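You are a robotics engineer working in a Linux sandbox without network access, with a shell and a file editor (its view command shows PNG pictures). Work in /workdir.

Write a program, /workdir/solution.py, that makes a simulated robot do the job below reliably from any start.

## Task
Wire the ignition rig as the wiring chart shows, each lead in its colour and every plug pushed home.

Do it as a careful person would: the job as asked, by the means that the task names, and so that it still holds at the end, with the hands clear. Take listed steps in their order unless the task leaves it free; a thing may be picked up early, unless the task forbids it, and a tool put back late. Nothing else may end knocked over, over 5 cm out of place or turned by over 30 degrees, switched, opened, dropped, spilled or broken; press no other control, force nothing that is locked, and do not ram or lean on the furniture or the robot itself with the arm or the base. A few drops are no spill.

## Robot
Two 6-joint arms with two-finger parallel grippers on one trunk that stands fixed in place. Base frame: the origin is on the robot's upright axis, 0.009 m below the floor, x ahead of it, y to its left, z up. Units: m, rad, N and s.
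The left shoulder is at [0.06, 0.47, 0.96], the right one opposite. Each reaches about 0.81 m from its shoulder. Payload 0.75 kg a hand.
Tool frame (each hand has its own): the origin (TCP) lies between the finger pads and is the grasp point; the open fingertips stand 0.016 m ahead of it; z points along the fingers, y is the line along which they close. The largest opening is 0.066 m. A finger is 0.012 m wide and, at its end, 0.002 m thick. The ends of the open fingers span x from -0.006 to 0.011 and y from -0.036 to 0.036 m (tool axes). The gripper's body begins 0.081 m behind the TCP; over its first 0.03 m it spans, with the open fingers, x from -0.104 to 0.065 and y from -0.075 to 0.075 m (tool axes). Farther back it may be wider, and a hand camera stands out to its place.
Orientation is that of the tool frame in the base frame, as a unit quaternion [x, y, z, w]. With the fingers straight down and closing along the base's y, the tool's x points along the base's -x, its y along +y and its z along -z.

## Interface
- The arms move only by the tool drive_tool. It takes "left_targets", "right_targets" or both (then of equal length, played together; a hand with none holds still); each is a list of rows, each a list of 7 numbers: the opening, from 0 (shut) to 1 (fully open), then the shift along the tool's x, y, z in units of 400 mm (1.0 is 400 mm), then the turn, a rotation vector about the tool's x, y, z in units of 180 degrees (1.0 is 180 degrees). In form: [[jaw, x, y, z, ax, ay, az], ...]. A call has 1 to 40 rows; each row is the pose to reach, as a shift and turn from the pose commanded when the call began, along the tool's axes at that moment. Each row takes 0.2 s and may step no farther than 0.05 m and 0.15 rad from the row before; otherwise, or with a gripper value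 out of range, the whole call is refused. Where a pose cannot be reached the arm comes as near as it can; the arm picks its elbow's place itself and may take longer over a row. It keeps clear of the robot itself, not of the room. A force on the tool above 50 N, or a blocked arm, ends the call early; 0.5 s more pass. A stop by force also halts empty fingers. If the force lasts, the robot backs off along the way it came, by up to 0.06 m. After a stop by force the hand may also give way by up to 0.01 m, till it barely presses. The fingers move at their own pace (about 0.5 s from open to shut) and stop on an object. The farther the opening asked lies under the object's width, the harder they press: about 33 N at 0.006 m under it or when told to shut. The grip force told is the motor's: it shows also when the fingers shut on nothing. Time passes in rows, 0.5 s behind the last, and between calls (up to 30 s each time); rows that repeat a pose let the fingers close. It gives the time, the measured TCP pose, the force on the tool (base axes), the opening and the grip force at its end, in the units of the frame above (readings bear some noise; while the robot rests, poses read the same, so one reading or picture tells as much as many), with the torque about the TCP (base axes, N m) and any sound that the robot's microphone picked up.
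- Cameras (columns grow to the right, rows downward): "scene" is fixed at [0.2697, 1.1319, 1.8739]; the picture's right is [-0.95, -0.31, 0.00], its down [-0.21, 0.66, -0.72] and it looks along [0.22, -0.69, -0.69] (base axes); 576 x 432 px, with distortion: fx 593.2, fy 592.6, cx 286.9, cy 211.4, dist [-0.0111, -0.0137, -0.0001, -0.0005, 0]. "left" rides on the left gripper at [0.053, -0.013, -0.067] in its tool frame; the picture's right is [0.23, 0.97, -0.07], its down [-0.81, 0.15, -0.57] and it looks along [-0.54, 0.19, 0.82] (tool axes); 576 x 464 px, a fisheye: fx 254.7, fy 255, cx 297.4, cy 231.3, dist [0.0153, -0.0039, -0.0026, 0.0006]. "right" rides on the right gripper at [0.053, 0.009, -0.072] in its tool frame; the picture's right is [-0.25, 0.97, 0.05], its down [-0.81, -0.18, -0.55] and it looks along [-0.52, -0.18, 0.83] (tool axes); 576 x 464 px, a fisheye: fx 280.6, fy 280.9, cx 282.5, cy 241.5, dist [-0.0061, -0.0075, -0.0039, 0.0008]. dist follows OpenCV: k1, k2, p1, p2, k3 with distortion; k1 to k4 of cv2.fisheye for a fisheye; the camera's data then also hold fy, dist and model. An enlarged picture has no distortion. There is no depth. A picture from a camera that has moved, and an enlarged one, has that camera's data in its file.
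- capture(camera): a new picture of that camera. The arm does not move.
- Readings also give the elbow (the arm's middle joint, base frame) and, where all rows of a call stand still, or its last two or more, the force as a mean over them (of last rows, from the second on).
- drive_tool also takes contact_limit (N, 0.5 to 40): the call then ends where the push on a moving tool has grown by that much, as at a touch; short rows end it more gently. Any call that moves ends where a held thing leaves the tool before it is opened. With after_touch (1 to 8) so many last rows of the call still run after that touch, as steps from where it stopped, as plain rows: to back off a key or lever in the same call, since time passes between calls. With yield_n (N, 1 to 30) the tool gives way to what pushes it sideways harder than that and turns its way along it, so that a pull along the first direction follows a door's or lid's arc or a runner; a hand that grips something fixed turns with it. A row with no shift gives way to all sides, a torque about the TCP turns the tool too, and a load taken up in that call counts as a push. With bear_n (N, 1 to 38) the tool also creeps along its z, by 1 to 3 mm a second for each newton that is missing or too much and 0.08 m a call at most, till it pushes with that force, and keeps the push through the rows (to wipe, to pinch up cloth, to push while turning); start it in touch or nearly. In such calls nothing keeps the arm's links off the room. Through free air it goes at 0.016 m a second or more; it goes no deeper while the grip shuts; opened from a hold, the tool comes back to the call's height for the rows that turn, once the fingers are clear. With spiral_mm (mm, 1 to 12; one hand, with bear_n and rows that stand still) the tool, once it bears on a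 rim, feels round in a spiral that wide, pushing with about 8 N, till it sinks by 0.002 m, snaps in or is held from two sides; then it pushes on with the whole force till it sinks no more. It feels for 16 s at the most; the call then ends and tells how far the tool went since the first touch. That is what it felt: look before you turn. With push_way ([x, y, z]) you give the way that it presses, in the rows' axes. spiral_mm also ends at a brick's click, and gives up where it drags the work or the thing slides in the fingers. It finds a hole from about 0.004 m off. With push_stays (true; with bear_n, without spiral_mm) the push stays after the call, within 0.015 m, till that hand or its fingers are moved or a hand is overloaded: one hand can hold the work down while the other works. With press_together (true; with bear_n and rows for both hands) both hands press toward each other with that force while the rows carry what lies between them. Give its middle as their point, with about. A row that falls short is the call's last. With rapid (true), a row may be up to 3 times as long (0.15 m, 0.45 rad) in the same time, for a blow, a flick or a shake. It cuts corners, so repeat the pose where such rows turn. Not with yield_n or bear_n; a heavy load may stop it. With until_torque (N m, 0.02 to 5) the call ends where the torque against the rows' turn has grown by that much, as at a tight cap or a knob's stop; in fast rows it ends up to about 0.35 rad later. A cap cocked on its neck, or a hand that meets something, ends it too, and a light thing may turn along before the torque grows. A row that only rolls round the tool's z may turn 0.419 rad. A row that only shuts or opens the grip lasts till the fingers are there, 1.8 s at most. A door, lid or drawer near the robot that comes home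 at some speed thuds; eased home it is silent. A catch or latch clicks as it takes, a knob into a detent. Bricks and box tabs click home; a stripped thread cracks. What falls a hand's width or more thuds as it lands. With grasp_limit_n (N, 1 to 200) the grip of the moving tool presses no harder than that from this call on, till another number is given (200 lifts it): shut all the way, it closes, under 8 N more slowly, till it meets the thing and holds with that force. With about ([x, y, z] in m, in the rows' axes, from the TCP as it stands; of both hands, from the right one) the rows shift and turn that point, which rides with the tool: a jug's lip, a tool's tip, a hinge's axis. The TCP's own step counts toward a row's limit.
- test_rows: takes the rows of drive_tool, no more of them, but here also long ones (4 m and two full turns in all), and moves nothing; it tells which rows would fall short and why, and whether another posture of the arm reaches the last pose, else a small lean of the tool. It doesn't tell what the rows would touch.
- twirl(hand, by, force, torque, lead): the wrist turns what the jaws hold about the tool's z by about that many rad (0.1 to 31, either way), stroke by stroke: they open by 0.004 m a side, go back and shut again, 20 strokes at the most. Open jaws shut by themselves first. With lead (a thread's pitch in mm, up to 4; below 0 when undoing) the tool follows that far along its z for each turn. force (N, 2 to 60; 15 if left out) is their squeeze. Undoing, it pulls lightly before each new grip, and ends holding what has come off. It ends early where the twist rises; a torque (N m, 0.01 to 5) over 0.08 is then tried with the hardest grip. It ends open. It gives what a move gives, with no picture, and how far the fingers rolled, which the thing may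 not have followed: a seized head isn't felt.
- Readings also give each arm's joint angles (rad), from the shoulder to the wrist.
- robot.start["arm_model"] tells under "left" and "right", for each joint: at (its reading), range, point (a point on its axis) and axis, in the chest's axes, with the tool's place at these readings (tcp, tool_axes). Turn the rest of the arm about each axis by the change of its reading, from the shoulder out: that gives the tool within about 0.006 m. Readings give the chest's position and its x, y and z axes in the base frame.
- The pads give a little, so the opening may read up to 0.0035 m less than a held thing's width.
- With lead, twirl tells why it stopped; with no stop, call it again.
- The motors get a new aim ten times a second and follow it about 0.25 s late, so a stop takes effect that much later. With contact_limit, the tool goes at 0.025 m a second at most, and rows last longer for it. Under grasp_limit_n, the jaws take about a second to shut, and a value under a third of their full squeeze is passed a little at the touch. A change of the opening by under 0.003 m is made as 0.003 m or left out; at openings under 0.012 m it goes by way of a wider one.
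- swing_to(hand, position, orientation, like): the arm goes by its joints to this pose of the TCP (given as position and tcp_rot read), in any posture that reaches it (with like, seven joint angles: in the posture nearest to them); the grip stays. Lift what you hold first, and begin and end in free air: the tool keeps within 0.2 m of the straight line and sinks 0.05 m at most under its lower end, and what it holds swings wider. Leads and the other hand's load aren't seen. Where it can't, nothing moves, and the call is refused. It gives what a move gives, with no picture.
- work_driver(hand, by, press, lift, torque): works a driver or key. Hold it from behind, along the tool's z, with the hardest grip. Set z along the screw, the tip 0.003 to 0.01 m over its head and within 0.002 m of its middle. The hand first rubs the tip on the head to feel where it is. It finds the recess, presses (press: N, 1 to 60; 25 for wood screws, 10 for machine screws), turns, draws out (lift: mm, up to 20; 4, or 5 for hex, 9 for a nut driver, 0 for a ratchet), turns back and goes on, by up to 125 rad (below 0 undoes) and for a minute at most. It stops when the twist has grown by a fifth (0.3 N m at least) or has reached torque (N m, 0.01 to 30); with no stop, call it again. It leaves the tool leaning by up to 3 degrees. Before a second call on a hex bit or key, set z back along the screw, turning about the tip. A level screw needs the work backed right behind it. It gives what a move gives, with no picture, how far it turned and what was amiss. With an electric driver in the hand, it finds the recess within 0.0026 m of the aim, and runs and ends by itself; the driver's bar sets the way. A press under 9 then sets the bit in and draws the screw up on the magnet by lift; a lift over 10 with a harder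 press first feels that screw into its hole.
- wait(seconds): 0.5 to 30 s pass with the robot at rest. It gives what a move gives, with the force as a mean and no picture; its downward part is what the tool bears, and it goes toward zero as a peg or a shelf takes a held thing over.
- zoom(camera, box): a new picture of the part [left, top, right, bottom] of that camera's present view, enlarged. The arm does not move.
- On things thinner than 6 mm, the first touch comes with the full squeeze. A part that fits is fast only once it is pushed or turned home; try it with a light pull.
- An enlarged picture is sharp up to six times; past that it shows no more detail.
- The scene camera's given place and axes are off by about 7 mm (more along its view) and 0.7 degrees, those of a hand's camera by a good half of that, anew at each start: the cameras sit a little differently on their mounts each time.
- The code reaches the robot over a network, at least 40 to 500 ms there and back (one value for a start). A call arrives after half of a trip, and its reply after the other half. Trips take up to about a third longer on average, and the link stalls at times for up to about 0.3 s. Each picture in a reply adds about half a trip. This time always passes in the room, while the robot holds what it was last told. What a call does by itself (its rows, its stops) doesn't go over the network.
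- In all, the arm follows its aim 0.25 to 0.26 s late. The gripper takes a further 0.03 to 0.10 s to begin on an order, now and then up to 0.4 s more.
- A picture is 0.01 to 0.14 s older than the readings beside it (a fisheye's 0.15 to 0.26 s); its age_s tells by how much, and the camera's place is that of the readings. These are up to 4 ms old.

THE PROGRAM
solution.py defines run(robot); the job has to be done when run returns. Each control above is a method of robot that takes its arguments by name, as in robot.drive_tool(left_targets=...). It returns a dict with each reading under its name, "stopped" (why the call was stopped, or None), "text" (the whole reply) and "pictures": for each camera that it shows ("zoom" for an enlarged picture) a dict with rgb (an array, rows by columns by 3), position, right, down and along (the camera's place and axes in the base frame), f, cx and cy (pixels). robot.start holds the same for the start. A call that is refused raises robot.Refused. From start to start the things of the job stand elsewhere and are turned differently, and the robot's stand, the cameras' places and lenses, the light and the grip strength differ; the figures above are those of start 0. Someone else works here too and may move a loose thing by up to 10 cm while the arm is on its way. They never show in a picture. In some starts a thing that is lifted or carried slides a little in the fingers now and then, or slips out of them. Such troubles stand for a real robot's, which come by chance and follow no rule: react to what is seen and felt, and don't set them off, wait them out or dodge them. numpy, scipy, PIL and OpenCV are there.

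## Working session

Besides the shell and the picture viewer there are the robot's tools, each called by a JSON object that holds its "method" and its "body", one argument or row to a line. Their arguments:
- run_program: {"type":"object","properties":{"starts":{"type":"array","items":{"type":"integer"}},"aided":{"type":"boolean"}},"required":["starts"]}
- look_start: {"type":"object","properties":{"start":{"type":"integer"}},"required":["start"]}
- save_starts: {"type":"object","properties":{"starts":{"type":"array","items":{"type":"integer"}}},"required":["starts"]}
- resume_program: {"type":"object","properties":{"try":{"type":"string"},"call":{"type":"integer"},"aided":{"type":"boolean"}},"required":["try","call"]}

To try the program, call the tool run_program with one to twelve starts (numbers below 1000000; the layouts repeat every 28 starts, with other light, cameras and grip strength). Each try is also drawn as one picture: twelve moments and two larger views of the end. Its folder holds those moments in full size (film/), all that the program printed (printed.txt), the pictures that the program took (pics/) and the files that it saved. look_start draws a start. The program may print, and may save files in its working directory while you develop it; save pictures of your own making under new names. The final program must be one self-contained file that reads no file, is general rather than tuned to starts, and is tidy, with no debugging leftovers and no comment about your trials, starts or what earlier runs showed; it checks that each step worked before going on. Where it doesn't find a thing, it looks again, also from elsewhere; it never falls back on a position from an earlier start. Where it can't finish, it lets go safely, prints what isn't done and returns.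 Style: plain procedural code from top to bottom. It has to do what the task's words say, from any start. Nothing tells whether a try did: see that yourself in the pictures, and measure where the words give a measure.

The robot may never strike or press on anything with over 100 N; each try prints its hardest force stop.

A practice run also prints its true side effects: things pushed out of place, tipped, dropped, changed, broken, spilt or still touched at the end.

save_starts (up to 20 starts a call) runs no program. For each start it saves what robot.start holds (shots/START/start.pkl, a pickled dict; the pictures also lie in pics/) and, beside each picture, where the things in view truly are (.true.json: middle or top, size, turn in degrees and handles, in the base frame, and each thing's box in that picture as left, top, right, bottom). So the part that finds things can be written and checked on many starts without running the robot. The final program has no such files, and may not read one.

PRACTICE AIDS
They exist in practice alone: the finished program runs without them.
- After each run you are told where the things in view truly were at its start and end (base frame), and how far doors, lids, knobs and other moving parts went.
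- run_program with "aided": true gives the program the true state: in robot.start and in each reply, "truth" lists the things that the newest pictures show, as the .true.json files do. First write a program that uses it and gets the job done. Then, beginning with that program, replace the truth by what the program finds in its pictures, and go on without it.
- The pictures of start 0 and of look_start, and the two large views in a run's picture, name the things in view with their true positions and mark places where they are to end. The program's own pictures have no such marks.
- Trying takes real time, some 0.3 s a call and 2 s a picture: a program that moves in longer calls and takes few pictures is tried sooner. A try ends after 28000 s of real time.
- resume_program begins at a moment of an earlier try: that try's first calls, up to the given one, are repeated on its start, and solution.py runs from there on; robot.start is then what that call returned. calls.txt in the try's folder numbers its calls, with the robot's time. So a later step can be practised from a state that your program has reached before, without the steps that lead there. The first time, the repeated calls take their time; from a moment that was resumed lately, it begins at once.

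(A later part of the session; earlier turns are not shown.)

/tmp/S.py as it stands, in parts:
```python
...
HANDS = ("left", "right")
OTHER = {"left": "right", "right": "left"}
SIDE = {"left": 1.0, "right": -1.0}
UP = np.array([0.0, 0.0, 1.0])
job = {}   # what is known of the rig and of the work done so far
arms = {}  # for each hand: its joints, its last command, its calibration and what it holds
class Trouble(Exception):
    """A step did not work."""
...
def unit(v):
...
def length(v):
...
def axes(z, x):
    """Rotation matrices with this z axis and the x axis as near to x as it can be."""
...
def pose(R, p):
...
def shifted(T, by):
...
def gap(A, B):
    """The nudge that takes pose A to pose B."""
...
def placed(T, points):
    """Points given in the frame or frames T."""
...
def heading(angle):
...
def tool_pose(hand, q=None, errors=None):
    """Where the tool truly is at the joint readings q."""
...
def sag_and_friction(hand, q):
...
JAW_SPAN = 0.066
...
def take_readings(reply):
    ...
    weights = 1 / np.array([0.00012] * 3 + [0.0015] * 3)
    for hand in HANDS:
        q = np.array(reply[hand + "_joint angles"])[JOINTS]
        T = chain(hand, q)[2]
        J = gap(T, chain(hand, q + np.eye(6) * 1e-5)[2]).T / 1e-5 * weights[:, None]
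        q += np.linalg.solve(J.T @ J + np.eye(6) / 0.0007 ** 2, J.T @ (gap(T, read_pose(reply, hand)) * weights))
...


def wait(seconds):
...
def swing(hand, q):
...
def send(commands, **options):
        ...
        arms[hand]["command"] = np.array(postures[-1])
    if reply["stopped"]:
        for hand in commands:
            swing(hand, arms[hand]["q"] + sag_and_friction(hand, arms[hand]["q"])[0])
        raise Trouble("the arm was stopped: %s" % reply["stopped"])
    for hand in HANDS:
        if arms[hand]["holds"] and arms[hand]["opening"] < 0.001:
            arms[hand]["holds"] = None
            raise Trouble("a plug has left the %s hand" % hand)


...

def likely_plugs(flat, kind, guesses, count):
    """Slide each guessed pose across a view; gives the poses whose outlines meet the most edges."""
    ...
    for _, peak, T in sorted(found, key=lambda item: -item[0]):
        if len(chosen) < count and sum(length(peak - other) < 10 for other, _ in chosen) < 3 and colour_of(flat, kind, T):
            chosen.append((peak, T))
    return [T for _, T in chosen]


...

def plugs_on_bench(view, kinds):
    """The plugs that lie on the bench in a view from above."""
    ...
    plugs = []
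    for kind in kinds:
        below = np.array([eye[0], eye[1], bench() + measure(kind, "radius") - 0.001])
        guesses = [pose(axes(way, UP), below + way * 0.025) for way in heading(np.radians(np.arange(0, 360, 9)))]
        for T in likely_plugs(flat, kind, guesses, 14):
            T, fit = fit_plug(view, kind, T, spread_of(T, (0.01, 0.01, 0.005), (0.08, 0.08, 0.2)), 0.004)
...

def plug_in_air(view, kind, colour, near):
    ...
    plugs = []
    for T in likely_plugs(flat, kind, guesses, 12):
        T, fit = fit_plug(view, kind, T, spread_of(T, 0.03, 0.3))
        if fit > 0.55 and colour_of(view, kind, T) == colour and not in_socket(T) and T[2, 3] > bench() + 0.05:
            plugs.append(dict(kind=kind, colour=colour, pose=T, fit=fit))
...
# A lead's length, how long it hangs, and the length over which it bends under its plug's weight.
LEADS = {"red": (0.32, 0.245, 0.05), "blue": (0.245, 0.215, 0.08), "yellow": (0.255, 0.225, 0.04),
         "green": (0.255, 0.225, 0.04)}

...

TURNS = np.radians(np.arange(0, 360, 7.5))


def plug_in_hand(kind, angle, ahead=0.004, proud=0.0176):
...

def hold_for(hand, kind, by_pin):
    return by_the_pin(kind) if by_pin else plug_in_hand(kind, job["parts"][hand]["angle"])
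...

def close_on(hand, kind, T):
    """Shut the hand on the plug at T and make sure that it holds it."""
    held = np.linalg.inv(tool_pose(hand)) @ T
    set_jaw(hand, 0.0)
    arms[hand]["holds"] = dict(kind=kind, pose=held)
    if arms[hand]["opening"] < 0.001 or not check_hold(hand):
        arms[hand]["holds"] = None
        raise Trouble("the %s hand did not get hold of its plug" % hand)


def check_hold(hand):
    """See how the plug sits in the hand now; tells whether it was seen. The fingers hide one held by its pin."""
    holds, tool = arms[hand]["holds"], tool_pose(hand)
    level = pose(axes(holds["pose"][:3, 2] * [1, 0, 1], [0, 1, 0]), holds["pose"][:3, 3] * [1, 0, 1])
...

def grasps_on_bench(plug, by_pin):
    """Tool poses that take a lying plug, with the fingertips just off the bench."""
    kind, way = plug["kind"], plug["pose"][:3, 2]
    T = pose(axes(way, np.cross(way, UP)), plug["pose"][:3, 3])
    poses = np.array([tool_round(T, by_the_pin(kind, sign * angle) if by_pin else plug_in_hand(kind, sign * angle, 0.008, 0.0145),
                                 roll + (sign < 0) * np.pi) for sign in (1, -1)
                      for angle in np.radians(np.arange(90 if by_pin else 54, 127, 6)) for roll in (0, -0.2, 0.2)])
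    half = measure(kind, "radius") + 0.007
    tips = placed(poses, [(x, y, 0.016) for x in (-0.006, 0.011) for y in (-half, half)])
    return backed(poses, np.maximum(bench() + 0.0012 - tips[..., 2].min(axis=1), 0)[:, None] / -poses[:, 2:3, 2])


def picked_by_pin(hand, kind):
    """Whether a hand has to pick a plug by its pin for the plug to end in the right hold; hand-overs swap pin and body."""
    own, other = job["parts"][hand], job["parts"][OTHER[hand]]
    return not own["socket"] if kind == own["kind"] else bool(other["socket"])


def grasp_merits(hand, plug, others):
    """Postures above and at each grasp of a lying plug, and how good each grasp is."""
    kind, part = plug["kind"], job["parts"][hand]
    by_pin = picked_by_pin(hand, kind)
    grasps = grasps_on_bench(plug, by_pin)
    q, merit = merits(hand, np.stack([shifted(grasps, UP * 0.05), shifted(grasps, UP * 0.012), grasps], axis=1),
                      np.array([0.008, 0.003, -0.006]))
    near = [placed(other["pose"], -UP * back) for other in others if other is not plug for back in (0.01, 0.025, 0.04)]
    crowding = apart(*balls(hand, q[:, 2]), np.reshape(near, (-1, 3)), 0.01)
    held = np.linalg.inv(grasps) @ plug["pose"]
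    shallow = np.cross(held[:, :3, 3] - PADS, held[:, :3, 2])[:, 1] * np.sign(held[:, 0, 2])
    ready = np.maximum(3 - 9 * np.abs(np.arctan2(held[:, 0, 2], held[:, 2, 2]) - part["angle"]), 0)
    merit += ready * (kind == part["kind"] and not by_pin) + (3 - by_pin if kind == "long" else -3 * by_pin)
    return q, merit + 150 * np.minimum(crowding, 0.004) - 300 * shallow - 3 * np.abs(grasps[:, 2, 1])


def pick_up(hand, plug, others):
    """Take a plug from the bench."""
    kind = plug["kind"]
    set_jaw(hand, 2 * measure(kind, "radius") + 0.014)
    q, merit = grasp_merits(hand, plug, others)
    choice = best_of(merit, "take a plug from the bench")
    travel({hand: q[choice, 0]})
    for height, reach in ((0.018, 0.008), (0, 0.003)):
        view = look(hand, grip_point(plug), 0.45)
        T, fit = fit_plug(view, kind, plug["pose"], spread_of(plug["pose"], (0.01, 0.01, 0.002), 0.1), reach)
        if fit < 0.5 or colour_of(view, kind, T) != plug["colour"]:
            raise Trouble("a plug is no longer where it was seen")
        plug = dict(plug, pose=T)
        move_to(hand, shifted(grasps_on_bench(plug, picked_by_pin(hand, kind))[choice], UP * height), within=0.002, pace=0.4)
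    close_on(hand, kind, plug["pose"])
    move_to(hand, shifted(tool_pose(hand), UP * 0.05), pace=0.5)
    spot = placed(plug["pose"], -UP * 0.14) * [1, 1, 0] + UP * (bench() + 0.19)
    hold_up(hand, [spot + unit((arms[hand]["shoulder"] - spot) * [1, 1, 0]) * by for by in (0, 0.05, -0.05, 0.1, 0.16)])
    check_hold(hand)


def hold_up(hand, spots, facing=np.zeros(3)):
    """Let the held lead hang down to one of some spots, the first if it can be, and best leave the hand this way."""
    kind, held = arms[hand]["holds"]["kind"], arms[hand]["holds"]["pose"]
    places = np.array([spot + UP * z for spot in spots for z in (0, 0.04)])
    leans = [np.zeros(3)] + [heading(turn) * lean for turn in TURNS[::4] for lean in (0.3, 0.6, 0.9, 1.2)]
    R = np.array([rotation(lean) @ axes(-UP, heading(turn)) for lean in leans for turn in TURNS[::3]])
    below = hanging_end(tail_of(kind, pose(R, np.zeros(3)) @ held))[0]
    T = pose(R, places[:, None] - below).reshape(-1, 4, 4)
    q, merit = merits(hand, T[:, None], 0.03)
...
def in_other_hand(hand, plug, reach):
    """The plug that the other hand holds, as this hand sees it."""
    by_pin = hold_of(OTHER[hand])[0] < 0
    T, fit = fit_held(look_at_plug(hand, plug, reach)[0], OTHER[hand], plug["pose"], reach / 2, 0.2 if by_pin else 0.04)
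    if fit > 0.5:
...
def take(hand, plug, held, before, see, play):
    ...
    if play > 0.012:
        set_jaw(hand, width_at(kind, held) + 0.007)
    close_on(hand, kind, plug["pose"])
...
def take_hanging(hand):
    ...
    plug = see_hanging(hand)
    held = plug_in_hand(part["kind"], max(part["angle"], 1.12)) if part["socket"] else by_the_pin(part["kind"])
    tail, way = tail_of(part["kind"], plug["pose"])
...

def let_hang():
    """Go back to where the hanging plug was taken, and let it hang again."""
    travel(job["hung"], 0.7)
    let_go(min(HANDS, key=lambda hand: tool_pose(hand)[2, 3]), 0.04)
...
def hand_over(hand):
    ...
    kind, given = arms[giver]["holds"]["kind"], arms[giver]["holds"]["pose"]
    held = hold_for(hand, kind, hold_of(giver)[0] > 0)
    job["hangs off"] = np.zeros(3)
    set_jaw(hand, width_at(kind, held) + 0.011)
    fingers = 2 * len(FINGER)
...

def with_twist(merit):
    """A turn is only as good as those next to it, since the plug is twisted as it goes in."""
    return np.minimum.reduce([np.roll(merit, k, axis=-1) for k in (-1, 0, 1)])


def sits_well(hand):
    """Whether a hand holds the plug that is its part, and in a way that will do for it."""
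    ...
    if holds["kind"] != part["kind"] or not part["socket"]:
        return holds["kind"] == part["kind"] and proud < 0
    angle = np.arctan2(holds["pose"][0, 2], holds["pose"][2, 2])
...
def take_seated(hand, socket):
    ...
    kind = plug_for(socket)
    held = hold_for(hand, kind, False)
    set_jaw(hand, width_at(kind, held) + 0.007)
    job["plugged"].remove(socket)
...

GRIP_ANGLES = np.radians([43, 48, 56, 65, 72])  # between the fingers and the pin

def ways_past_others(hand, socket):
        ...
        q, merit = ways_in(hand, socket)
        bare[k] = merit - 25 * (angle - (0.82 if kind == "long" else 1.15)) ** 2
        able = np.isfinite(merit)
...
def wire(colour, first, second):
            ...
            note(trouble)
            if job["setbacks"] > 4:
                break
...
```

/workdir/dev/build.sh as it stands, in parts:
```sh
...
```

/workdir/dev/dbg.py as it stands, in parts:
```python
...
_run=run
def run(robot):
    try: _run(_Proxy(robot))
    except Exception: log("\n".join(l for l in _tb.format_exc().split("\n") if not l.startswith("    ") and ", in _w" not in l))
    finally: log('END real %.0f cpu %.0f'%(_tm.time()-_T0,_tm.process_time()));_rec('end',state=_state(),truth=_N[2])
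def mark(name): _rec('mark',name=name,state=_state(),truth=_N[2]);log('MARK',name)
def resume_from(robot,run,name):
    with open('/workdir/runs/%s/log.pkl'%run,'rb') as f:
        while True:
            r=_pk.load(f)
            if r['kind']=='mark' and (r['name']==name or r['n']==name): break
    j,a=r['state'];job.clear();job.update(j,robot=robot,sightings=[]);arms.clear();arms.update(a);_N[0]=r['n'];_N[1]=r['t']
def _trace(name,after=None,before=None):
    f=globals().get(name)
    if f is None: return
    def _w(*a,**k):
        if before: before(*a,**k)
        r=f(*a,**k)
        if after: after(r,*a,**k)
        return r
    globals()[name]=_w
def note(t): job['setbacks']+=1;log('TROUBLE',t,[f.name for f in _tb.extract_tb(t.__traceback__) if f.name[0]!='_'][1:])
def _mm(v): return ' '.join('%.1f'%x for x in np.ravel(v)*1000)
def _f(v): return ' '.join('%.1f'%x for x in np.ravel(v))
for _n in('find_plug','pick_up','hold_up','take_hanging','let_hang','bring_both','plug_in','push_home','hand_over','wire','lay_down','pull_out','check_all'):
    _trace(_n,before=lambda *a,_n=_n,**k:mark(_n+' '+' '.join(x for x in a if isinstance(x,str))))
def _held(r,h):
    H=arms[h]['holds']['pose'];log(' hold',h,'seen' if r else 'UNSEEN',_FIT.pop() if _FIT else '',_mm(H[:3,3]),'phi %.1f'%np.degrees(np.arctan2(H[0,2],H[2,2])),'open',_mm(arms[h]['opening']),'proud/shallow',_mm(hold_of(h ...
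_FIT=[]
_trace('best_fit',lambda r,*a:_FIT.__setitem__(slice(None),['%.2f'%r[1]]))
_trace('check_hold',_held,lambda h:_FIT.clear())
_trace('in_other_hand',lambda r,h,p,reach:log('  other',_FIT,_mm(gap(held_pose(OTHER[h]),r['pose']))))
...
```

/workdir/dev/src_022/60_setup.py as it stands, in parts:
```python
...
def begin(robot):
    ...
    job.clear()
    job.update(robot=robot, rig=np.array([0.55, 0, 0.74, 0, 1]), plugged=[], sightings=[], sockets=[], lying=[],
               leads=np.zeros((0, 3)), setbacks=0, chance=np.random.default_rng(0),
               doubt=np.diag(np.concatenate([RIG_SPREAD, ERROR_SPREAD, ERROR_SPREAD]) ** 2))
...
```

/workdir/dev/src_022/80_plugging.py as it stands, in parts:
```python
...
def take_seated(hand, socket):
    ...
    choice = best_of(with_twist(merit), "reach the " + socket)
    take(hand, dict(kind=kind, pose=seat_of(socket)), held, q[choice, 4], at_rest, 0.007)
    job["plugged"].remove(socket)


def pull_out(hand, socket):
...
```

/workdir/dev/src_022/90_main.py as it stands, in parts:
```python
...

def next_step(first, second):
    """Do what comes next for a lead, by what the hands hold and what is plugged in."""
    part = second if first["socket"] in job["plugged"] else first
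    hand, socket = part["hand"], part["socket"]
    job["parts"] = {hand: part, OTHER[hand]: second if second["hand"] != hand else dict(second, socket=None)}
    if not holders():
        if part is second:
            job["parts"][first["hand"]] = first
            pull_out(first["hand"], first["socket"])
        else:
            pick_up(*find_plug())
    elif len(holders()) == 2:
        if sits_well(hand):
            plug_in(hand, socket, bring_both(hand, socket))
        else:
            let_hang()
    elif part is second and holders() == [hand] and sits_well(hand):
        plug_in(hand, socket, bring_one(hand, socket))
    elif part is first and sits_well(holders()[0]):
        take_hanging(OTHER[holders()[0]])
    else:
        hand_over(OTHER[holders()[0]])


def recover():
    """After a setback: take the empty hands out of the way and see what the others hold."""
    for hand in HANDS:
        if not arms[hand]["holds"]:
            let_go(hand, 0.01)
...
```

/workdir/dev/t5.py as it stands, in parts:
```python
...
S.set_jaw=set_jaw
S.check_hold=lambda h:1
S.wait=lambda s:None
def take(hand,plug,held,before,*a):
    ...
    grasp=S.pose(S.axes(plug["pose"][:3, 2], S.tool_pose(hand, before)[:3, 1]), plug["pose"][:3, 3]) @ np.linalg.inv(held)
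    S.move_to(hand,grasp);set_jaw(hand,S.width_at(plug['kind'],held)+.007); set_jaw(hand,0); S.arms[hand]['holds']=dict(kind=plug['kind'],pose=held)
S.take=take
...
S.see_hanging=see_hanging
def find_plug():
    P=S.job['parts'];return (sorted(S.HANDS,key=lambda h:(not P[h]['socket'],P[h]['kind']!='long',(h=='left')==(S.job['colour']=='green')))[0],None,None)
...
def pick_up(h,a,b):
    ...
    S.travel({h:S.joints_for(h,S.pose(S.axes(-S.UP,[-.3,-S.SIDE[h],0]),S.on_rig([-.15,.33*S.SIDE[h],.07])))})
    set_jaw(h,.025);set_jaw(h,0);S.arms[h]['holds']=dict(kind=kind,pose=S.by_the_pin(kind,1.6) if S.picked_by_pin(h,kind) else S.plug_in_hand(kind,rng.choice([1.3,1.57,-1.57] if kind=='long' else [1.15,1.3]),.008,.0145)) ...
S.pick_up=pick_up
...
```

```bash
cd /workdir && cat > /tmp/e.py <<'E'
import sys; sys.path.insert(0,'dev')
from ed import *
# seeing
sub('50_plugs','def likely_plugs(flat, kind, guesses, count):','def likely_plugs(flat, kind, colours, guesses, count):')
sub('50_plugs','''        if len(chosen) < count and sum(length(peak - other) < 10 for other, _ in chosen) < 3 and colour_of(flat, kind, T):
''','''        if (len(chosen) < count and sum(length(peak - other) < 10 for other, _ in chosen) < 3
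                and colour_of(flat, kind, T) in colours and not seems_seated(flat, T)):
''')
put('in_socket','''
def seems_seated(view, T):
    """Whether what looks like a plug at T may be one that stands in a socket."""
    eye = view["pose"][:3, 3]
    sight = unit(placed(T, -UP * 0.03) - eye)
    return any(length(np.cross(on_rig(SOCKETS[name]) + UP * 0.015 - eye, sight)) < 0.016 for name in job["plugged"])
''')
sub('50_plugs','def plugs_on_bench(view, kinds):','def plugs_on_bench(view, near):')
sub('50_plugs','    for kind in kinds:','    for kind in PLUGS:')
sub('50_plugs','below = np.array([eye[0], eye[1],','below = np.array([near[0], near[1],')
sub('50_plugs','likely_plugs(flat, kind, guesses, 14)','likely_plugs(flat, kind, LEADS, guesses, 14)')
sub('50_plugs','likely_plugs(flat, kind, guesses, 12)','likely_plugs(flat, kind, [colour], guesses, 12)')
sub('50_plugs',' and not in_socket(T) and T[2, 3] > bench() + 0.05',' and T[2, 3] > bench() + 0.04')
sub('55_room','''"yellow": (0.255, 0.225, 0.04),
         "green": (0.255, 0.225, 0.04)}''','''"yellow": (0.255, 0.248, 0.04),
         "green": (0.3, 0.292, 0.04)}''')
# holds
put('width_at','''
def width_at(kind, by_pin):
    return 2 * measure(kind, "pin radius" if by_pin else "radius")
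''')
put('hold_for','''
def is_by_pin(kind, held):
    return length(held[:3, 3]) < measure(kind, "pin") + 0.005
''')
put('close_on','''
def close_on(hand, kind, T):
    """Shut the hand on the plug at T and make sure that it holds it."""
    held = np.linalg.inv(tool_pose(hand)) @ T
    held = pose(axes(held[:3, 2] * [1, 0, 1], [0, 1, 0]), held[:3, 3] * [1, 0, 1])
    by_pin = is_by_pin(kind, held)
    set_jaw(hand, 0.0)
    width, opening = width_at(kind, by_pin), arms[hand]["opening"]
    if not max(width - 0.006, 0.001) < opening < width + 0.0005:
        raise Trouble("the %s hand did not get hold of its plug" % hand)
    arms[hand]["holds"] = dict(kind=kind, pose=held, by_pin=by_pin, opening=opening)
    check_hold(hand, 0.002)
''')
put('check_hold','''
def check_hold(hand, play=0.004):
    """See how the plug sits in the hand now. The fingers hide one that is held by its pin."""
    holds = arms[hand]["holds"]
    if holds["by_pin"]:
        return
    expected = tool_pose(hand) @ pose(axes(holds["pose"][:3, 2] * [1, 0, 1], [0, 1, 0]), holds["pose"][:3, 3] * [1, 0, 1])
    view = look(hand, placed(expected, -UP * 0.02), 0.5)
    for slide, pivot, least in ((play, 50 * play, 0.55), (0.01, 0.35, 0.75)):
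        T, fit = fit_held(view, hand, expected, (slide, 0.001, slide), pivot)
        if fit > least:
            note_hold(hand, T)
            return
''')
sub('20_arm','''    if reply["stopped"]:
        for hand in commands:
            swing(hand, arms[hand]["q"] + sag_and_friction(hand, arms[hand]["q"])[0])
        raise Trouble("the arm was stopped: %s" % reply["stopped"])
    for hand in HANDS:
        if arms[hand]["holds"] and arms[hand]["opening"] < 0.001:
            arms[hand]["holds"] = None
            raise Trouble("a plug has left the %s hand" % hand)
''','''    lost = [hand for hand in holders() if arms[hand]["opening"] < 0.55 * arms[hand]["holds"]["opening"]]
    for hand in lost:
        arms[hand]["holds"] = None
    if reply["stopped"]:
        for hand in commands:
            swing(hand, arms[hand]["q"] + sag_and_friction(hand, arms[hand]["q"])[0])
        raise Trouble("the arm was stopped: %s" % reply["stopped"])
    if lost:
        raise Trouble("a plug has left the %s hand" % lost[0])
''')
put('grasps_on_bench','''
def grasps_on_bench(plug, by_pin):
    """Pairs of tool poses that take a lying plug, with the jaws wide and nearly shut, the fingertips just off the bench."""
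    kind, way = plug["kind"], plug["pose"][:3, 2]
    T = pose(axes(way, np.cross(way, UP)), plug["pose"][:3, 3])
    poses = np.concatenate([tool_round(T, by_the_pin(kind, angle) if by_pin else plug_in_hand(kind, angle, 0.008, 0.0145),
                                       np.arange(-0.6, 0.61, 0.1) + (angle < 0) * np.pi)
                            for sign in (1, -1) for angle in sign * np.radians(np.arange(90 if by_pin else 54, 127, 6))])
    stages = []
    for play, asides in zip(BENCH_PLAY, ((0, -0.005, 0.005), (0, 0, 0))):
        stage = np.concatenate([shifted(poses, poses[:, :3, 1] * aside) for aside in asides])
        half = (width_at(kind, by_pin) + play) / 2
        lowest = placed(stage, [(x, y, 0.016) for x in (-0.006, 0.011) for y in (-half, half)])[..., 2].min(axis=1)
        stages.append(backed(stage, np.maximum(bench() + play / 10 - lowest, 0)[:, None] / -stage[:, 2:3, 2]))
    return np.stack(stages, axis=1)


def bite_of(held):
    """How far the fingertips reach past the axis of a plug between them."""
    way = held[..., :3, 2]
    return np.maximum(*[np.cross([x, 0, 0.016] - held[..., :3, 3], way)[..., 1] * np.sign(way[..., 0]) for x in (-0.006, 0.011)])
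''')
sub('70_handling','TURNS = np.radians(np.arange(0, 360, 7.5))\n','TURNS = np.radians(np.arange(0, 360, 7.5))\nBENCH_PLAY = (0.012, 0.003)  # how much wider than a lying plug the jaws are, at first and at last\n')
put('grasp_merits','''
def grasp_merits(hand, plug, others):
    """Postures above and at each grasp of a lying plug, and how good each grasp is."""
    kind, part, arm = plug["kind"], job["parts"][hand], dict(arms[hand])
    by_pin = picked_by_pin(hand, kind)
    wide, snug = np.swapaxes(grasps_on_bench(plug, by_pin), 0, 1)
    arms[hand].update(jaw=0, opening=width_at(kind, by_pin) + BENCH_PLAY[0])
    q, merit = merits(hand, np.stack([shifted(wide, UP * 0.05), shifted(wide, UP * 0.012), wide], axis=1),
                      np.array([0.008, 0.003, -0.006]))
    for other in others:
        if other is not plug:
            back = np.arange(0.002, measure(other["kind"], "length"), 0.004)
            crowding = apart(*balls(hand, q[:, 2]), placed(other["pose"], -UP * back[:, None]), np.interp(back, *profile(other["kind"]).T))
            merit += 250 * np.minimum(crowding - 0.003, 0)
    arms[hand] = arm
    held = np.linalg.inv(snug) @ plug["pose"]
    angle, bite = np.arctan2(held[:, 0, 2], held[:, 2, 2]), bite_of(held)
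    merit += np.maximum(3 - 9 * np.abs(angle - part["angle"]), 0) * (kind == part["kind"] and not by_pin)
    merit += (3 - by_pin if kind == "long" else -2 * by_pin) - 3 * np.maximum(np.abs(angle) - 1.6, 0)
    merit += 200 * np.minimum(bite, 0.007) + 1200 * np.minimum(bite - 0.004, 0)
    return q, merit - 3 * np.abs(snug[:, 2, 1]) - 60 * np.abs(gap(snug, wide)[:, 1])
''')
put('pick_up','''
def pick_up(hand, plug, others):
    """Take a plug from the bench. One that the fingers only just get hold of is drawn to a better place instead."""
    kind, by_pin = plug["kind"], picked_by_pin(hand, plug["kind"])
    set_jaw(hand, width_at(kind, by_pin) + BENCH_PLAY[0])
    q, merit = grasp_merits(hand, plug, others)
    choice = best_of(merit, "take a plug from the bench")
    travel({hand: q[choice, 0]})
    for height, reach in ((0.02, 0.008), (0, 0.003)):
        view = look(hand, grip_point(plug), 0.45)
        plug["pose"], fit = fit_plug(view, kind, plug["pose"], spread_of(plug["pose"], (0.01, 0.01, 0.002), 0.1), reach)
        if fit < 0.5 or colour_of(view, kind, plug["pose"]) not in (plug["colour"], None):
            raise Trouble("a plug is no longer where it was seen")
        wide, snug = grasps_on_bench(plug, by_pin)[choice]
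        move_to(hand, shifted(wide, UP * height), within=0.002, pace=0.4)
    set_jaw(hand, width_at(kind, by_pin) + BENCH_PLAY[1] + 2 * abs(gap(snug, wide)[1]))
    arms[hand]["jaw"] = width_at(kind, by_pin) + BENCH_PLAY[1]
    move_to(hand, snug, within=0.002, pace=0.4)
    close_on(hand, kind, plug["pose"])
    homeward = unit((arms[hand]["shoulder"] - grip_point(plug)) * [1, 1, 0])
    if bite_of(arms[hand]["holds"]["pose"]) < 0.001:
        move_to(hand, shifted(tool_pose(hand), unit(homeward - 0.7 * plug["pose"][:3, 2]) * [0.05, 0.05, 0] + UP * 0.008), pace=0.3)
        arms[hand]["holds"] = None
        raise Trouble("a plug could not be gripped deeply enough")
    move_to(hand, shifted(tool_pose(hand), UP * 0.05 + homeward * 0.005), pace=0.5)
    spot = placed(plug["pose"], -UP * 0.14) * [1, 1, 0] + UP * (bench() + 0.19)
    hold_up(hand, [spot + homeward * by for by in (0, 0.05, -0.05, 0.1, 0.16, 0.22)])
    check_hold(hand)
''')
sub('70_handling','''    by_pin = hold_of(OTHER[hand])[0] < 0
''','''    by_pin = arms[OTHER[hand]]["holds"]["by_pin"]
''')
sub('70_handling','''    kind = plug["kind"]
    travel({hand: before}, 0.7)
    set_jaw(hand, width_at(kind, held) + play)''','''    kind = plug["kind"]
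    width = width_at(kind, is_by_pin(kind, held))
    travel({hand: before}, 0.7)
    set_jaw(hand, width + play)''')
sub('70_handling','set_jaw(hand, width_at(kind, held) + 0.007)','set_jaw(hand, width + 0.007)')
sub('70_handling','''    held = hold_for(hand, kind, hold_of(giver)[0] > 0)
''','''    by_pin = not arms[giver]["holds"]["by_pin"]
    held = by_the_pin(kind) if by_pin else plug_in_hand(kind, job["parts"][hand]["angle"])
''')
sub('70_handling','width_at(kind, held) + 0.011','width_at(kind, by_pin) + 0.011')
sub('70_handling','max(part["angle"], 1.12)','max(part["angle"], 1.0)')
sub('80_plugging','''    held = hold_for(hand, kind, False)
    set_jaw(hand, width_at(kind, held) + 0.007)''','''    held = plug_in_hand(kind, job["parts"][hand]["angle"])
    set_jaw(hand, width_at(kind, False) + 0.007)''')
sub('80_plugging','holds["kind"] == part["kind"] and proud < 0','holds["kind"] == part["kind"] and holds["by_pin"]')
put('with_twist','''
def with_twist(merit):
    """A turn is worth less where those next to it are worse, since the plug is twisted as it goes in."""
    beside = [np.maximum(np.minimum(np.roll(merit, k, axis=-1), np.roll(merit, -k, axis=-1)), merit - 3) for k in (1, 2)]
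    return np.minimum.reduce([merit, beside[0], 0.75 * merit + 0.25 * beside[1]])
''')
sub('85_plan','[43, 48, 56, 65, 72]','[43, 48, 58, 65, 72]')
sub('85_plan','bare[k] = merit - 25 * (angle - (0.82 if kind == "long" else 1.15)) ** 2','bare[k] = merit - 25 * (angle - (0.82 if kind == "long" else 1.15)) ** 2 - 9 * (kind != "long" and angle < 1)')
sub('90_main','''            let_hang()
    elif part''','''            let_hang()
            raise Trouble("a plug does not sit well in the hand")
    elif part''')
put('find_plug','''
def survey(hand, target):
    """The plugs that lie on the bench round a place."""
    out = (target - arms[hand]["shoulder"]) * [1, 1, 0]
    travel({OTHER[hand]: rest_posture(OTHER[hand])})
    set_jaw(hand, JAW_SPAN)
    try:
        watch(hand, target, max(0.05, length(out) - 0.52), 0.33)
    except Trouble:
        return []
    return plugs_on_bench(look(hand, target, 0.7), target)


def find_plug():
    """Look round the rig for a plug of the lead in work that a hand can take: gives hand, plug and plugs near it."""
    colour = job["colour"]
    hands = HANDS[::1 if SOCKETS[job["sockets"][1]][1] > 0 else -1]
    spots = [BESIDE_RIG[{"red": 0, "blue": 2}.get(colour, 1)]] + BESIDE_RIG
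    places = [(hand, on_rig([x, y * SIDE[hand], 0])) for x, y in spots for hand in hands]
    if colour == "red":
        places.insert(1, (hands[0], on_rig([0.03, 0.33 * SIDE[hands[0]], 0])))
    for hand, plug in job["lying"]:
        if plug["colour"] == colour:
            places.insert(0 if hand == hands[0] else 3, (hand, grip_point(plug)))
    for hand, target in places:
        plugs = survey(hand, target)
        rated = [(grasp_merits(hand, plug, plugs)[1].max(), plug) for plug in plugs if plug["colour"] == colour]
        merit, plug = max(rated, key=lambda item: item[0], default=(-np.inf, None))
        job["lying"] = ([(hand, other) for other in plugs if other is not plug]
                        + [item for item in job["lying"] if length(grip_point(item[1]) - target) > 0.2])
        if np.isfinite(merit):
            return hand, plug, plugs
    raise Trouble("no %s lead was found" % colour)
''')
sub('90_main','''    for hand in HANDS:
        if not arms[hand]["holds"]:
            let_go(hand, 0.01)''','''    wait(1)
    for hand in HANDS:
        if not arms[hand]["holds"] or arms[hand]["opening"] < 0.001:
            let_go(hand, 0.01)''')
sub('90_main','job["setbacks"] > 4','job["setbacks"] > 5')
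sub('dev/dbg.py',"'seen' if r else 'UNSEEN',","")
sub('dev/dbg.py',"def _held(r,h):","def _held(r,h,*a):")
sub('dev/dbg.py',"lambda h:_FIT.clear()","lambda h,*a:_FIT.clear()")
sub('dev/dbg.py',"'open',_mm(arms[h]['opening']),","arms[h]['holds']['kind'],'open',_mm(arms[h]['opening']),'bite',_mm(bite_of(H)),")
sub('dev/t5.py',"S.width_at(plug['kind'],held)","S.width_at(plug['kind'],S.is_by_pin(plug['kind'],held))")
sub('dev/t5.py',"dict(kind=plug['kind'],pose=held)","dict(kind=plug['kind'],pose=held,by_pin=S.is_by_pin(plug['kind'],held))")
sub('dev/t5.py',"dict(kind=kind,pose=S.by","dict(kind=kind,by_pin=S.picked_by_pin(h,kind),pose=S.by")
E
python3 /tmp/e.py && grep -n "hold_for\|in_socket\|width_at" src/*.py | cut -c1-150; cd dev; cat > t12.py <<'E'
# grasp options for far / crowded plugs
from util import *
import time
S=source()
def show(h,plugs):
    for p in plugs:
        t=time.time();q,m=S.grasp_merits(h,p,plugs);k=m.argmax();bp=S.picked_by_pin(h,p['kind']);w,g=S.grasps_on_bench(p,bp)[k];H=np.linalg.inv(g)@p['pose']
        print('  ',p['colour'],p['kind'],'pin' if bp else '','far %.2f merit %.1f phi %.0f roll %.2f aside %.0f bite %.1f (%.1fs)'%(S.length((S.grip_point(p)-S.arms[h]['shoulder'])[:2]),m[k],np.degrees(np.arctan2(H[0,2],H[2,2])),g[2,1],S.gap(g,w)[1]*1e3,S.bite_of(H)*1e3,time.time()-t))
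for run,ns in (('022_start3',range(543,560)),('022_start3',[685]),('022_start2',range(151,165)),('022_start7',[127,193])):
    for r in recs(run,'view'):
        if r['who'][0]=='find_plug' and r['n'] in ns:
            v=restore(S,r);print(run,r['n'],{h:(p['socket']) for h,p in S.job['parts'].items()});P=S.plugs_on_bench(v,r['target']);show(v['hand'],[p for p in P if p['colour']==S.job['colour']])
E
python3 t12.py
```

```text
src/70_handling.py:18:def width_at(kind, by_pin):
src/70_handling.py:61:    width, opening = width_at(kind, by_pin), arms[hand]["opening"]
src/70_handling.py:97:        half = (width_at(kind, by_pin) + play) / 2
src/70_handling.py:120:    arms[hand].update(jaw=0, opening=width_at(kind, by_pin) + BENCH_PLAY[0])
src/70_handling.py:140:    set_jaw(hand, width_at(kind, by_pin) + BENCH_PLAY[0])
src/70_handling.py:151:    set_jaw(hand, width_at(kind, by_pin) + BENCH_PLAY[1] + 2 * abs(gap(snug, wide)[1]))
src/70_handling.py:152:    arms[hand]["jaw"] = width_at(kind, by_pin) + BENCH_PLAY[1]
src/70_handling.py:227:    width = width_at(kind, is_by_pin(kind, held))
src/70_handling.py:335:    set_jaw(hand, width_at(kind, by_pin) + 0.011)
src/80_plugging.py:177:    set_jaw(hand, width_at(kind, False) + 0.007)
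022_start3 546 {'left': 'near right tower', 'right': 'cylinder 4'}
   red long  far 0.54 merit 9.7 phi 54 roll 0.00 aside 0 bite 11.5 (0.3s)
   red short pin far 0.49 merit 3.6 phi 90 roll 0.00 aside 0 bite 8.0 (0.2s)
   red short pin far 0.66 merit 0.9 phi 90 roll 0.39 aside -0 bite 6.6 (0.0s)
022_start3 685 {'left': 'coil minus', 'right': 'points'}
   green bullet  far 0.43 merit 6.8 phi 66 roll 0.00 aside -5 bite 4.8 (0.6s)
   green bullet  far 0.45 merit 5.4 phi 66 roll 0.00 aside 5 bite 3.5 (0.5s)
022_start2 154 {'right': 'far left tower', 'left': 'cylinder 1'}
   red long  far 0.61 merit 10.3 phi 54 roll 0.00 aside 0 bite 11.5 (0.1s)
   red short pin far 0.59 merit 1.5 phi 90 roll -0.20 aside 0 bite 6.9 (0.0s)
   red short pin far 0.67 merit -1.7 phi 90 roll -0.39 aside 5 bite 2.6 (0.0s)
022_start7 127 {'right': 'far left tower', 'left': 'cylinder 1'}
   red long  far 0.59 merit 7.6 phi 90 roll 0.00 aside 0 bite 8.0 (0.2s)
   red short pin far 0.54 merit 3.3 phi 90 roll 0.00 aside -0 bite 6.4 (0.1s)
   red short pin far 0.63 merit 1.2 phi 90 roll -0.30 aside 0 bite 5.9 (0.0s)
   red long  far 0.68 merit 7.7 phi 54 roll -0.48 aside 0 bite 6.0 (0.1s)
022_start7 193 {'right': 'centre tower', 'left': 'coil tower'}
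   blue short  far 0.53 merit 4.5 phi 102 roll 0.00 aside 0 bite 4.4 (0.3s)
   blue short  far 0.72 merit -inf phi 54 roll 0.56 aside 0 bite 3.2 (0.0s)
```

```bash
cd /workdir && cat > /tmp/e.py <<'E'
import sys; sys.path.insert(0,'dev')
from ed import *
sub('70_handling','''    for play, asides in zip(BENCH_PLAY, ((0, -0.005, 0.005), (0, 0, 0))):
        stage = np.concatenate([shifted(poses, poses[:, :3, 1] * aside) for aside in asides])
        half = (width_at(kind, by_pin) + play) / 2
        lowest = placed(stage, [(x, y, 0.016) for x in (-0.006, 0.011) for y in (-half, half)])[..., 2].min(axis=1)
        stages.append(backed(stage, np.maximum(bench() + play / 10 - lowest, 0)[:, None] / -stage[:, 2:3, 2]))
''','''    for play in BENCH_PLAY:
        half = (width_at(kind, by_pin) + play) / 2
        lowest = placed(poses, [(x, y, 0.016) for x in (-0.006, 0.011) for y in (-half, half)])[..., 2].min(axis=1)
        stages.append(backed(poses, np.maximum(bench() + play / 10 - lowest, 0)[:, None] / -poses[:, 2:3, 2]))
''')
sub('70_handling','''    stages = []
''','''    poses = np.concatenate([shifted(poses, T[:3, 0] * aside) for aside in (0, -0.005, 0.005)])
    stages = []
''')
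sub('70_handling','''    set_jaw(hand, width_at(kind, by_pin) + BENCH_PLAY[1] + 2 * abs(gap(snug, wide)[1]))
    arms[hand]["jaw"] = width_at(kind, by_pin) + BENCH_PLAY[1]
''','''    set_jaw(hand, width_at(kind, by_pin) + BENCH_PLAY[1])
''')
sub('70_handling','60 * np.abs(gap(snug, wide)[:, 1])','100 * np.abs(held[:, 1, 3])')
E
python3 /tmp/e.py; cd dev; cat > t13.py <<'E'
from util import *
S=source()
for run in ('022_start0','022_start18','022_start2'):
  print('\n',run)
  for r in recs(run,'view'):
    if r['who'][0]=='plug_in':
        v=restore(S,r);name=S.job['plugged'][-1];p0=v['pose'];n=len(S.locate(v));T0=S.seat_of(name)
        T,f=S.best_fit([v],S.plug_for(name),[S.shifted(T0,S.UP*z) for z in(0,.004,.008)],S.spread_of(T0,(.001,.001,.005),.03),.003)
        print('%s %d dz %.1f (%.2f)'%(name[:3]+name[-1],n,(T[2,3]-T0[2,3])*1e3,f),end='; ')
E
python3 t13.py; cd ..; grep -h -A1 "snap" runs/022_start{0,2}/log.txt | grep bear | awk '{printf "%s:%s ", $5,$9}'
```

```text
 022_start0
near 2 dz -1.3 (0.97); cyl2 9 dz 0.6 (0.92); farr 4 dz -0.1 (0.89); cyl1 10 dz -0.9 (0.96); cenr 8 dz -0.5 (0.81); coir 6 dz -0.5 (0.82); farr 3 dz -0.3 (0.98); cyl3 8 dz 0.0 (0.97); near 1 dz 0.1 (0.92); cyl4 6 dz -0.6 (0.97); cois 6 dz -0.8 (0.92); feed 1 dz -0.1 (0.83); cois 1 dz 0.8 (1.00); pois 1 dz 0.3 (0.99); 
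 022_start18
near 3 dz -0.9 (0.99); cyl2 4 dz 0.5 (0.86); farr 5 dz -0.5 (0.89); cyl1 7 dz 0.2 (0.85); cenr 5 dz 0.1 (0.63); coir 7 dz 0.9 (0.83); farr 2 dz 2.0 (0.79); cyl3 7 dz -0.7 (0.97); near 2 dz -1.1 (0.82); cyl4 10 dz -0.5 (0.95); cois 6 dz -1.0 (1.00); feed 1 dz -0.7 (0.99); cois 1 dz -0.8 (1.00); pois 1 dz -0.9 (0.99); 
 022_start2
near 3 dz -0.9 (0.98); cyl2 10 dz -0.3 (0.91); farr 4 dz -0.7 (0.81); cyl1 8 dz -0.6 (0.99); cenr 5 dz -1.1 (0.91); coir 7 dz -0.7 (0.97); farr 3 dz -0.8 (0.84); cyl3 7 dz 0.1 (0.97); cois 3 dz -0.6 (1.00); feed 1 dz 0.6 (1.00); cois 3 dz -0.6 (0.99); pois 1 dz -0.5 (0.98); 11:-15.4 15:-27.7 11:-13.7 11:-28.5 11:-14.6 11:-14.4 11:-14.2 19:-29.1 11:-12.9 19:-28.2 11:-13.1 11:-12.8 11:-12.3 11:-11.8 11:-14.9 11:-28.7 11:-14.4 11:-28.0 11:-15.2 11:-15.0 11:-15.3 15:-27.5 9:-13.2 11:-11.7 11:-12.1 9:-12.8 
```

```bash
cd /workdir && cat > /tmp/e.py <<'E'
import sys; sys.path.insert(0,'dev')
from ed import *
s=open('src/60_setup.py').read().rstrip('\n')+'''


def follow_rig(hand):
    """See that the rig is where it was, and take its new place if it has been moved."""
    for bearing in (0, -0.8, 0.6):
        target, before = on_rig([-0.07, 0, 0.1]), job["rig"]
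        watch(hand, target, 0.16, 0.32, heading(bearing * SIDE[hand]))
        view = look(hand, target, 0.85)
        assumed = view["pose"]
        for guess in (before, np.append(spot_rig(view)[:4], size())):
            job["rig"], view["pose"] = guess, assumed
            if len(locate(view, camera_spread(view) + spread_of(assumed, (0.015, 0.015, 0), (0, 0, 0.05)))) > 9:
                seen = assumed @ np.linalg.inv(view["pose"]) @ rig_frame()
                now = np.array([*seen[:2, 3], bench(), np.arctan2(seen[1, 0], seen[0, 0]), size()])
                job["rig"] = now if length((now - before) * [1, 1, 0, 0.15, 0]) > 0.015 else before
                return
        job["rig"] = before
    raise Trouble("the rig is not seen")


'''
open('src/60_setup.py','w').write(s)
put('plug_in','''
def seat(hand, socket, turn, mouth):
    """Push the plug home that has its pin in a socket, and leave it there."""
    if not push_home(hand, socket, turn, mouth):
        raise Trouble("the plug does not go home in the " + socket)
    job["plugged"].append(socket)
    bear(hand, socket, turn, held_pose(hand)[:3, 3], 0)
    let_go(hand, 0.009)
    travel({hand: rest_posture(hand)})


def plug_in(hand, socket, turn):
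    seat(hand, socket, turn, find_hole(hand, socket, turn))
''')
sub('80_plugging','''q[choice, 4], at_rest, 0.007)
    job["plugged"].remove(socket)
''','''q[choice, 4], at_rest, 0.007)
    job["plugged"].remove(socket)
    job["loose"].discard(socket)
''')
put('pull_out','')
sub('60_setup','plugged=[], sightings=[], sockets=[], lying=[],\n               ','plugged=[], loose=set(), sightings=[], sockets=[],\n               lying=[], ')
sub('90_main','''    for hand, target in places:
        plugs = survey''','''    travel({hands[1]: rest_posture(hands[1])})
    follow_rig(hands[0])
    for hand, target in places:
        plugs = survey''')
put('next_step','''
def next_step(first, second):
    """Do what comes next for a lead, by what the hands hold and what is plugged in."""
    standing = sorted((part for part in (first, second) if part["socket"] in job["plugged"]),
                      key=lambda part: part["socket"] not in job["loose"])
    part = standing[0] if standing and not holders() else second if first in standing else first
    hand, socket = part["hand"], part["socket"]
    job["parts"] = {hand: part, OTHER[hand]: second if second["hand"] != hand else dict(second, socket=None)}
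    if standing and not holders():
        take_seated(hand, socket)
        if len(standing) == 2:
            seat(hand, socket, *as_it_stands(hand, socket))
        else:
            draw_out(hand, socket)
    elif not holders():
        pick_up(*find_plug())
    elif len(holders()) == 2:
        if not sits_well(hand):
            let_hang()
            raise Trouble("a plug does not sit well in the hand")
        plug_in(hand, socket, bring_both(hand, socket))
    elif standing and holders() == [hand] and sits_well(hand):
        plug_in(hand, socket, bring_one(hand, socket))
    elif not standing and sits_well(holders()[0]):
        take_hanging(OTHER[holders()[0]])
    else:
        hand_over(OTHER[holders()[0]])
''')
put('wire','''
def is_wired(*sockets):
    return all(socket in job["plugged"] and socket not in job["loose"] for socket in sockets)


def turn_to(colour, sockets):
    """Make a lead the one in work; the others on the rig are things to keep clear of."""
    leads = [arch(a) for _, a, b in WIRING if {a, b} <= set(job["plugged"]) - set(sockets)]
    job.update(colour=colour, sockets=sockets, leads=np.reshape(leads, (-1, 3)), setbacks=0)


def wire(colour, first, second):
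    """Put one lead in, with some patience for setbacks."""
    turn_to(colour, [first["socket"], second["socket"]])
    recovered = 0
    for _ in range(20):
        try:
            if recovered < job["setbacks"]:
                recovered = job["setbacks"]
                recover()
            if is_wired(*job["sockets"]) or job["setbacks"] > 5:
                break
            next_step(first, second)
        except (Trouble, job["robot"].Refused) as trouble:
            note(trouble)
    free_hands()
    turn_to(None, [])


def stands_out(hand, camera, socket):
    """How far the plug in a socket is from home as a camera sees it; infinite if none is seen."""
    home = seat_of(socket)
    view = dict(look_at_plug(hand, dict(kind=plug_for(socket), pose=home), 0.015)[0], pose=camera)
    T, fit = best_fit([view], plug_for(socket), [shifted(home, UP * z) for z in (0, 0.004, 0.008, 0.013)],
                      spread_of(home, (0.001, 0.001, 0.005), 0.03), 0.003)
    return T[2, 3] - home[2, 3] if fit > 0.62 else np.inf


def inspect():
    """Look at the plugs from several sides until each has been seen to be home; note those that are loose or out."""
    sightings = {socket: np.inf for socket in job["plugged"]}
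    for hand, bearing in (("left", -1.2), ("right", 1.2), ("left", -0.3), ("right", 0.3), ("left", -1.8), ("right", 1.8),
                          ("left", 0.3), ("right", -0.3)):
        doubtful = [socket for socket in sightings if sightings[socket] > 0.0015]
        if not doubtful:
            break
        try:
            target = on_rig(np.mean([SOCKETS[socket] for socket in doubtful], axis=0))
            travel({OTHER[hand]: rest_posture(OTHER[hand])})
            set_jaw(hand, JAW_SPAN)
            watch(hand, target, 0.27, 0.17, heading(bearing))
            view = look(hand, on_rig([-0.07, 0, 0.1]), 0.75)
            if len(locate(view)) > 4:
                for socket in doubtful:
                    sightings[socket] = min(sightings[socket], stands_out(hand, view["pose"], socket))
        except (Trouble, job["robot"].Refused) as trouble:
            note(trouble)
    job["plugged"] = [socket for socket in sightings if np.isfinite(sightings[socket])]
    job["loose"] = {socket for socket in job["plugged"] if sightings[socket] > 0.0015}
    free_hands()
''')
put('run','''
def run(robot):
    try:
        begin(robot)
        find_rig()
        for hand in HANDS:
            calibrate_arm(hand)
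        plan = plan_wiring()
        for _ in range(3):
            open_steps = [step for step in plan if not is_wired(step[1]["socket"], step[2]["socket"])]
            if not open_steps:
                break
            for step in open_steps:
                wire(*step)
            inspect()
    except (Trouble, robot.Refused) as trouble:
        note(trouble)
    for colour, a, b in WIRING:
        if not is_wired(a, b):
            print("Not done: the %s lead from the %s to the %s." % (colour, a, b))
''')
sub('dev/dbg.py',"'pull_out','check_all'","'take_seated','draw_out','inspect','recover'")
open('dev/dbg.py','a').write('''
_trace('stands_out',lambda r,h,c,s:log('  stands',h,s,_mm(r)))
_trace('inspect',lambda r:log('INSPECTED',len(job['plugged']),job['loose']))
_trace('follow_rig',lambda r,h:log('  rig',job['rig']))
''')
sub('dev/t5.py',"plugged=[]","loose=set(),plugged=[]")
E
python3 /tmp/e.py; cd dev; python3 t5.py 3 2>&1 | tail -8; cat > t14.py <<'E'
from util import *
S=source()
for run in ('022_start0','022_start7'):
  for r in [r for r in recs(run,'view') if r['who'][0] in('find_rig','calibrate_arm')][:9:2]:
    v=restore(S,r);true=S.job['rig'].copy();S.watch=lambda *a:0;S.look=lambda *a:dict(v)
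    if r['who'][0]=='find_rig': continue
    for d in ([0,0,0,0,0],[.05,-.06,0,.2,0]):
        S.job['rig']=true+d
        try: S.follow_rig(v['hand']);print((S.job['rig']-true).round(3),end=' ')
        except S.Trouble as e: print(e,end=' ')
    print()
E
python3 t14.py
```

```text
 red: pick_up left(0s 1); hand_over right(3s 7); hand_over left(3s 2); take_hanging right(0s 10); bring_both right far right tower(0s 3); bring_one left cylinder 3(0s 1); 
 red: pick_up left(0s 2); hand_over right(3s 6); hand_over left(3s 2); take_hanging right(0s 7); bring_both right far left tower(0s 2); bring_one left cylinder 1(0s 1); 
 blue: pick_up left(0s 2); take_hanging right(1s 9); bring_both right centre tower(0s 2); bring_one left coil tower(1s 2); 
 red: pick_up right(0s 2); hand_over left(3s 6); hand_over right(3s 2); take_hanging left(1s 14); bring_both left near right tower(1s 8); bring_one right cylinder 4(0s 1); 
 red: pick_up left(0s 2); hand_over right(4s 7); take_hanging left(0s 8); bring_both left near left tower(1s 4); hand_over left(5s 6); bring_one left cylinder 2(4s 6); 
 yellow: pick_up left(0s 2); take_hanging right(1s 10); bring_both right coil plus(1s 7); bring_one left feed(1s 1); 
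 green: pick_up right(0s 2); take_hanging left(1s 10); bring_both left coil minus(1s 6); bring_one right points(1s 2); [0. 0. 0. 0. 0.] [-0.    -0.003  0.    -0.005  0.   ] 
[0. 0. 0. 0. 0.] [-0.001  0.     0.    -0.001  0.   ] 
[0. 0. 0. 0. 0.] [0. 0. 0. 0. 0.] 
[0. 0. 0. 0. 0.] [0. 0. 0. 0. 0.] 
[0.021 0.017 0.    0.049 0.   ] [0.021 0.017 0.    0.049 0.   ] 
[0. 0. 0. 0. 0.] [-0.019 -0.083  0.     0.001  0.   ] 
[0. 0. 0. 0. 0.] [-0.019 -0.073  0.    -0.005  0.   ] 
[0. 0. 0. 0. 0.] [-0. -0.  0. -0.  0.] 
```

```bash
cd /workdir && cat > /tmp/e.py <<'E'
import sys; sys.path.insert(0,'dev')
from ed import *
put('follow_rig','''
def follow_rig(hand):
    """See that the rig is where it was, and take its new place if it has been moved."""
    target, before = on_rig([-0.07, 0, 0.1]), job["rig"]
    for bearing in (0, -0.8, 0.6):
        watch(hand, target, 0.16, 0.32, heading(bearing * SIDE[hand]))
        view = look(hand, target, 0.85)
        spread = camera_spread(view) + spread_of(view["pose"], (0.015, 0.015, 0), (0, 0, 0.05))
        found = []
        for job["rig"] in (before, np.append(spot_rig(view)[:4], size())):
            located = dict(view)
            count = len(locate(located, spread))
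            seen = view["pose"] @ np.linalg.inv(located["pose"]) @ rig_frame()
            found.append((count, np.array([*seen[:2, 3], bench(), np.arctan2(seen[1, 0], seen[0, 0]), size()])))
        count, now = found[found[1][0] > found[0][0] + 2]
        job["rig"] = now if count > 7 and length((now - before) * [1, 1, 0, 0.15, 0]) > 0.018 else before
        if count > 7:
            return
    raise Trouble("the rig is not seen")
''')
sub('60_setup','''        for job["rig"] in (before, np.append(spot_rig(view)[:4], size())):
            located = dict(view)
''','''        for guess in (before, np.append(spot_rig(view)[:4], size())):
            job["rig"], located = guess, dict(view)
''')
put('stands_out','''
def state_of(hand, camera, socket):
    """What a camera sees at a socket: a plug that is "home" or "loose", an "empty" hole, or nothing for sure."""
    kind, home = plug_for(socket), seat_of(socket)
    view = dict(look_at_plug(hand, dict(kind=kind, pose=home), 0.015)[0], pose=camera)
    T, fit = best_fit([view], kind, [shifted(home, UP * z) for z in (0, 0.004, 0.008, 0.013)],
                      spread_of(home, (0.001, 0.001, 0.005), 0.03), 0.003)
    if fit > 0.55 and T[2, 3] < home[2, 3] + 0.0015:
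        return "home"
    if fit > 0.7:
        return "loose"
    points, tangents = ring(HOLES[kind])
    return "empty" if outline_shift(view, *outline(view, on_rig(points + SOCKETS[socket]), tangents))[1] > 0.7 else None
'''.replace("tangents))[1]","tangents @ rig_frame()[:3, :3].T))[1]"))
put('inspect','''
def inspect():
    """Look at the plugs from several sides until each has been seen to be home; note those that are loose or out."""
    states = {socket: [] for socket in job["plugged"]}
    for hand, bearing in (("left", -1.2), ("right", 1.2), ("left", -0.3), ("right", 0.3), ("left", -1.8), ("right", 1.8)):
        doubtful = [socket for socket in states if "home" not in states[socket]]
        if not doubtful:
            break
        try:
            travel({OTHER[hand]: rest_posture(OTHER[hand])})
            set_jaw(hand, JAW_SPAN)
            watch(hand, on_rig(np.mean([SOCKETS[socket] for socket in doubtful], axis=0)), 0.27, 0.17, heading(bearing))
            view = look(hand, on_rig([-0.07, 0, 0.1]), 0.75)
            if len(locate(view)) > 4:
                for socket in doubtful:
                    states[socket].append(state_of(hand, view["pose"], socket))
        except (Trouble, job["robot"].Refused) as trouble:
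            note(trouble)
    job["plugged"] = [socket for socket, seen in states.items() if "home" in seen or "loose" in seen or "empty" not in seen]
    job["loose"] = {socket for socket, seen in states.items() if "loose" in seen and "home" not in seen}
    free_hands()
''')
sub('dev/dbg.py',"_trace('stands_out',lambda r,h,c,s:log('  stands',h,s,_mm(r)))","_trace('state_of',lambda r,h,c,s:log('  stands',h,s,r,_FIT))")
E
python3 /tmp/e.py; cd dev; python3 t14.py | tail -3; cd ..; dev/build.sh dev/dbg.py; python3 -m pyflakes solution.py 2>&1 | head -5
```

```text
[0. 0. 0. 0. 0.] [-0.    -0.003  0.    -0.005  0.   ] 
[0. 0. 0. 0. 0.] [ 0.    -0.     0.    -0.001  0.   ] 
[0. 0. 0. 0. 0.] [-0. -0.  0. -0.  0.] 
python3.13: No module named pyflakes
```

```bash
cd /workdir && cat > dev/names.py <<'E'
import symtable,builtins,glob,re
src=''.join(open(f).read() for f in sorted(glob.glob('/workdir/src/*.py')))
t=symtable.symtable(src,'s','exec');top={s.get_name() for s in t.get_symbols() if s.is_assigned() or s.is_imported() or s.is_namespace()}
def walk(t):
    for s in t.get_symbols():
        if s.is_global() and s.is_referenced() and s.get_name() not in top and not hasattr(builtins,s.get_name()): print('undefined',s.get_name(),t.get_name())
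    for c in t.get_children(): walk(c)
walk(t)
print('unused',[n for n in top if len(re.findall(r'\b%s\b'%n,src))<2],'lines',src.count('\n'))
E
python3 dev/names.py; cat > dev/sum.sh <<'E'
#!/bin/bash
# summary of a batch: sum.sh NNN
for d in /workdir/runs/$1_start*; do f=$d/log.txt
echo "== ${d##*start}: snaps $(grep -c snap $f) $(grep -E 'INSPECTED' $f | sed -E 's/.*INSPECTED//' | tr '\n' ' ') $(grep END $f | sed -E 's/ r[0-9]+\] END/]/')"
grep -E "TROUBLE|Error|lay_down|take_seated|draw_out|TEXT" $f | grep -v "\['heard: snap'\]" | sed -E "s/ r[0-9]+\]/]/; s/'next_step', //; s/'//g; s/TROUBLE //" | cut -c1-${W:-150} | head -${N:-12}
done
E
chmod +x dev/sum.sh
```

```text
unused ['run', 'turn_onto'] lines 2022
```

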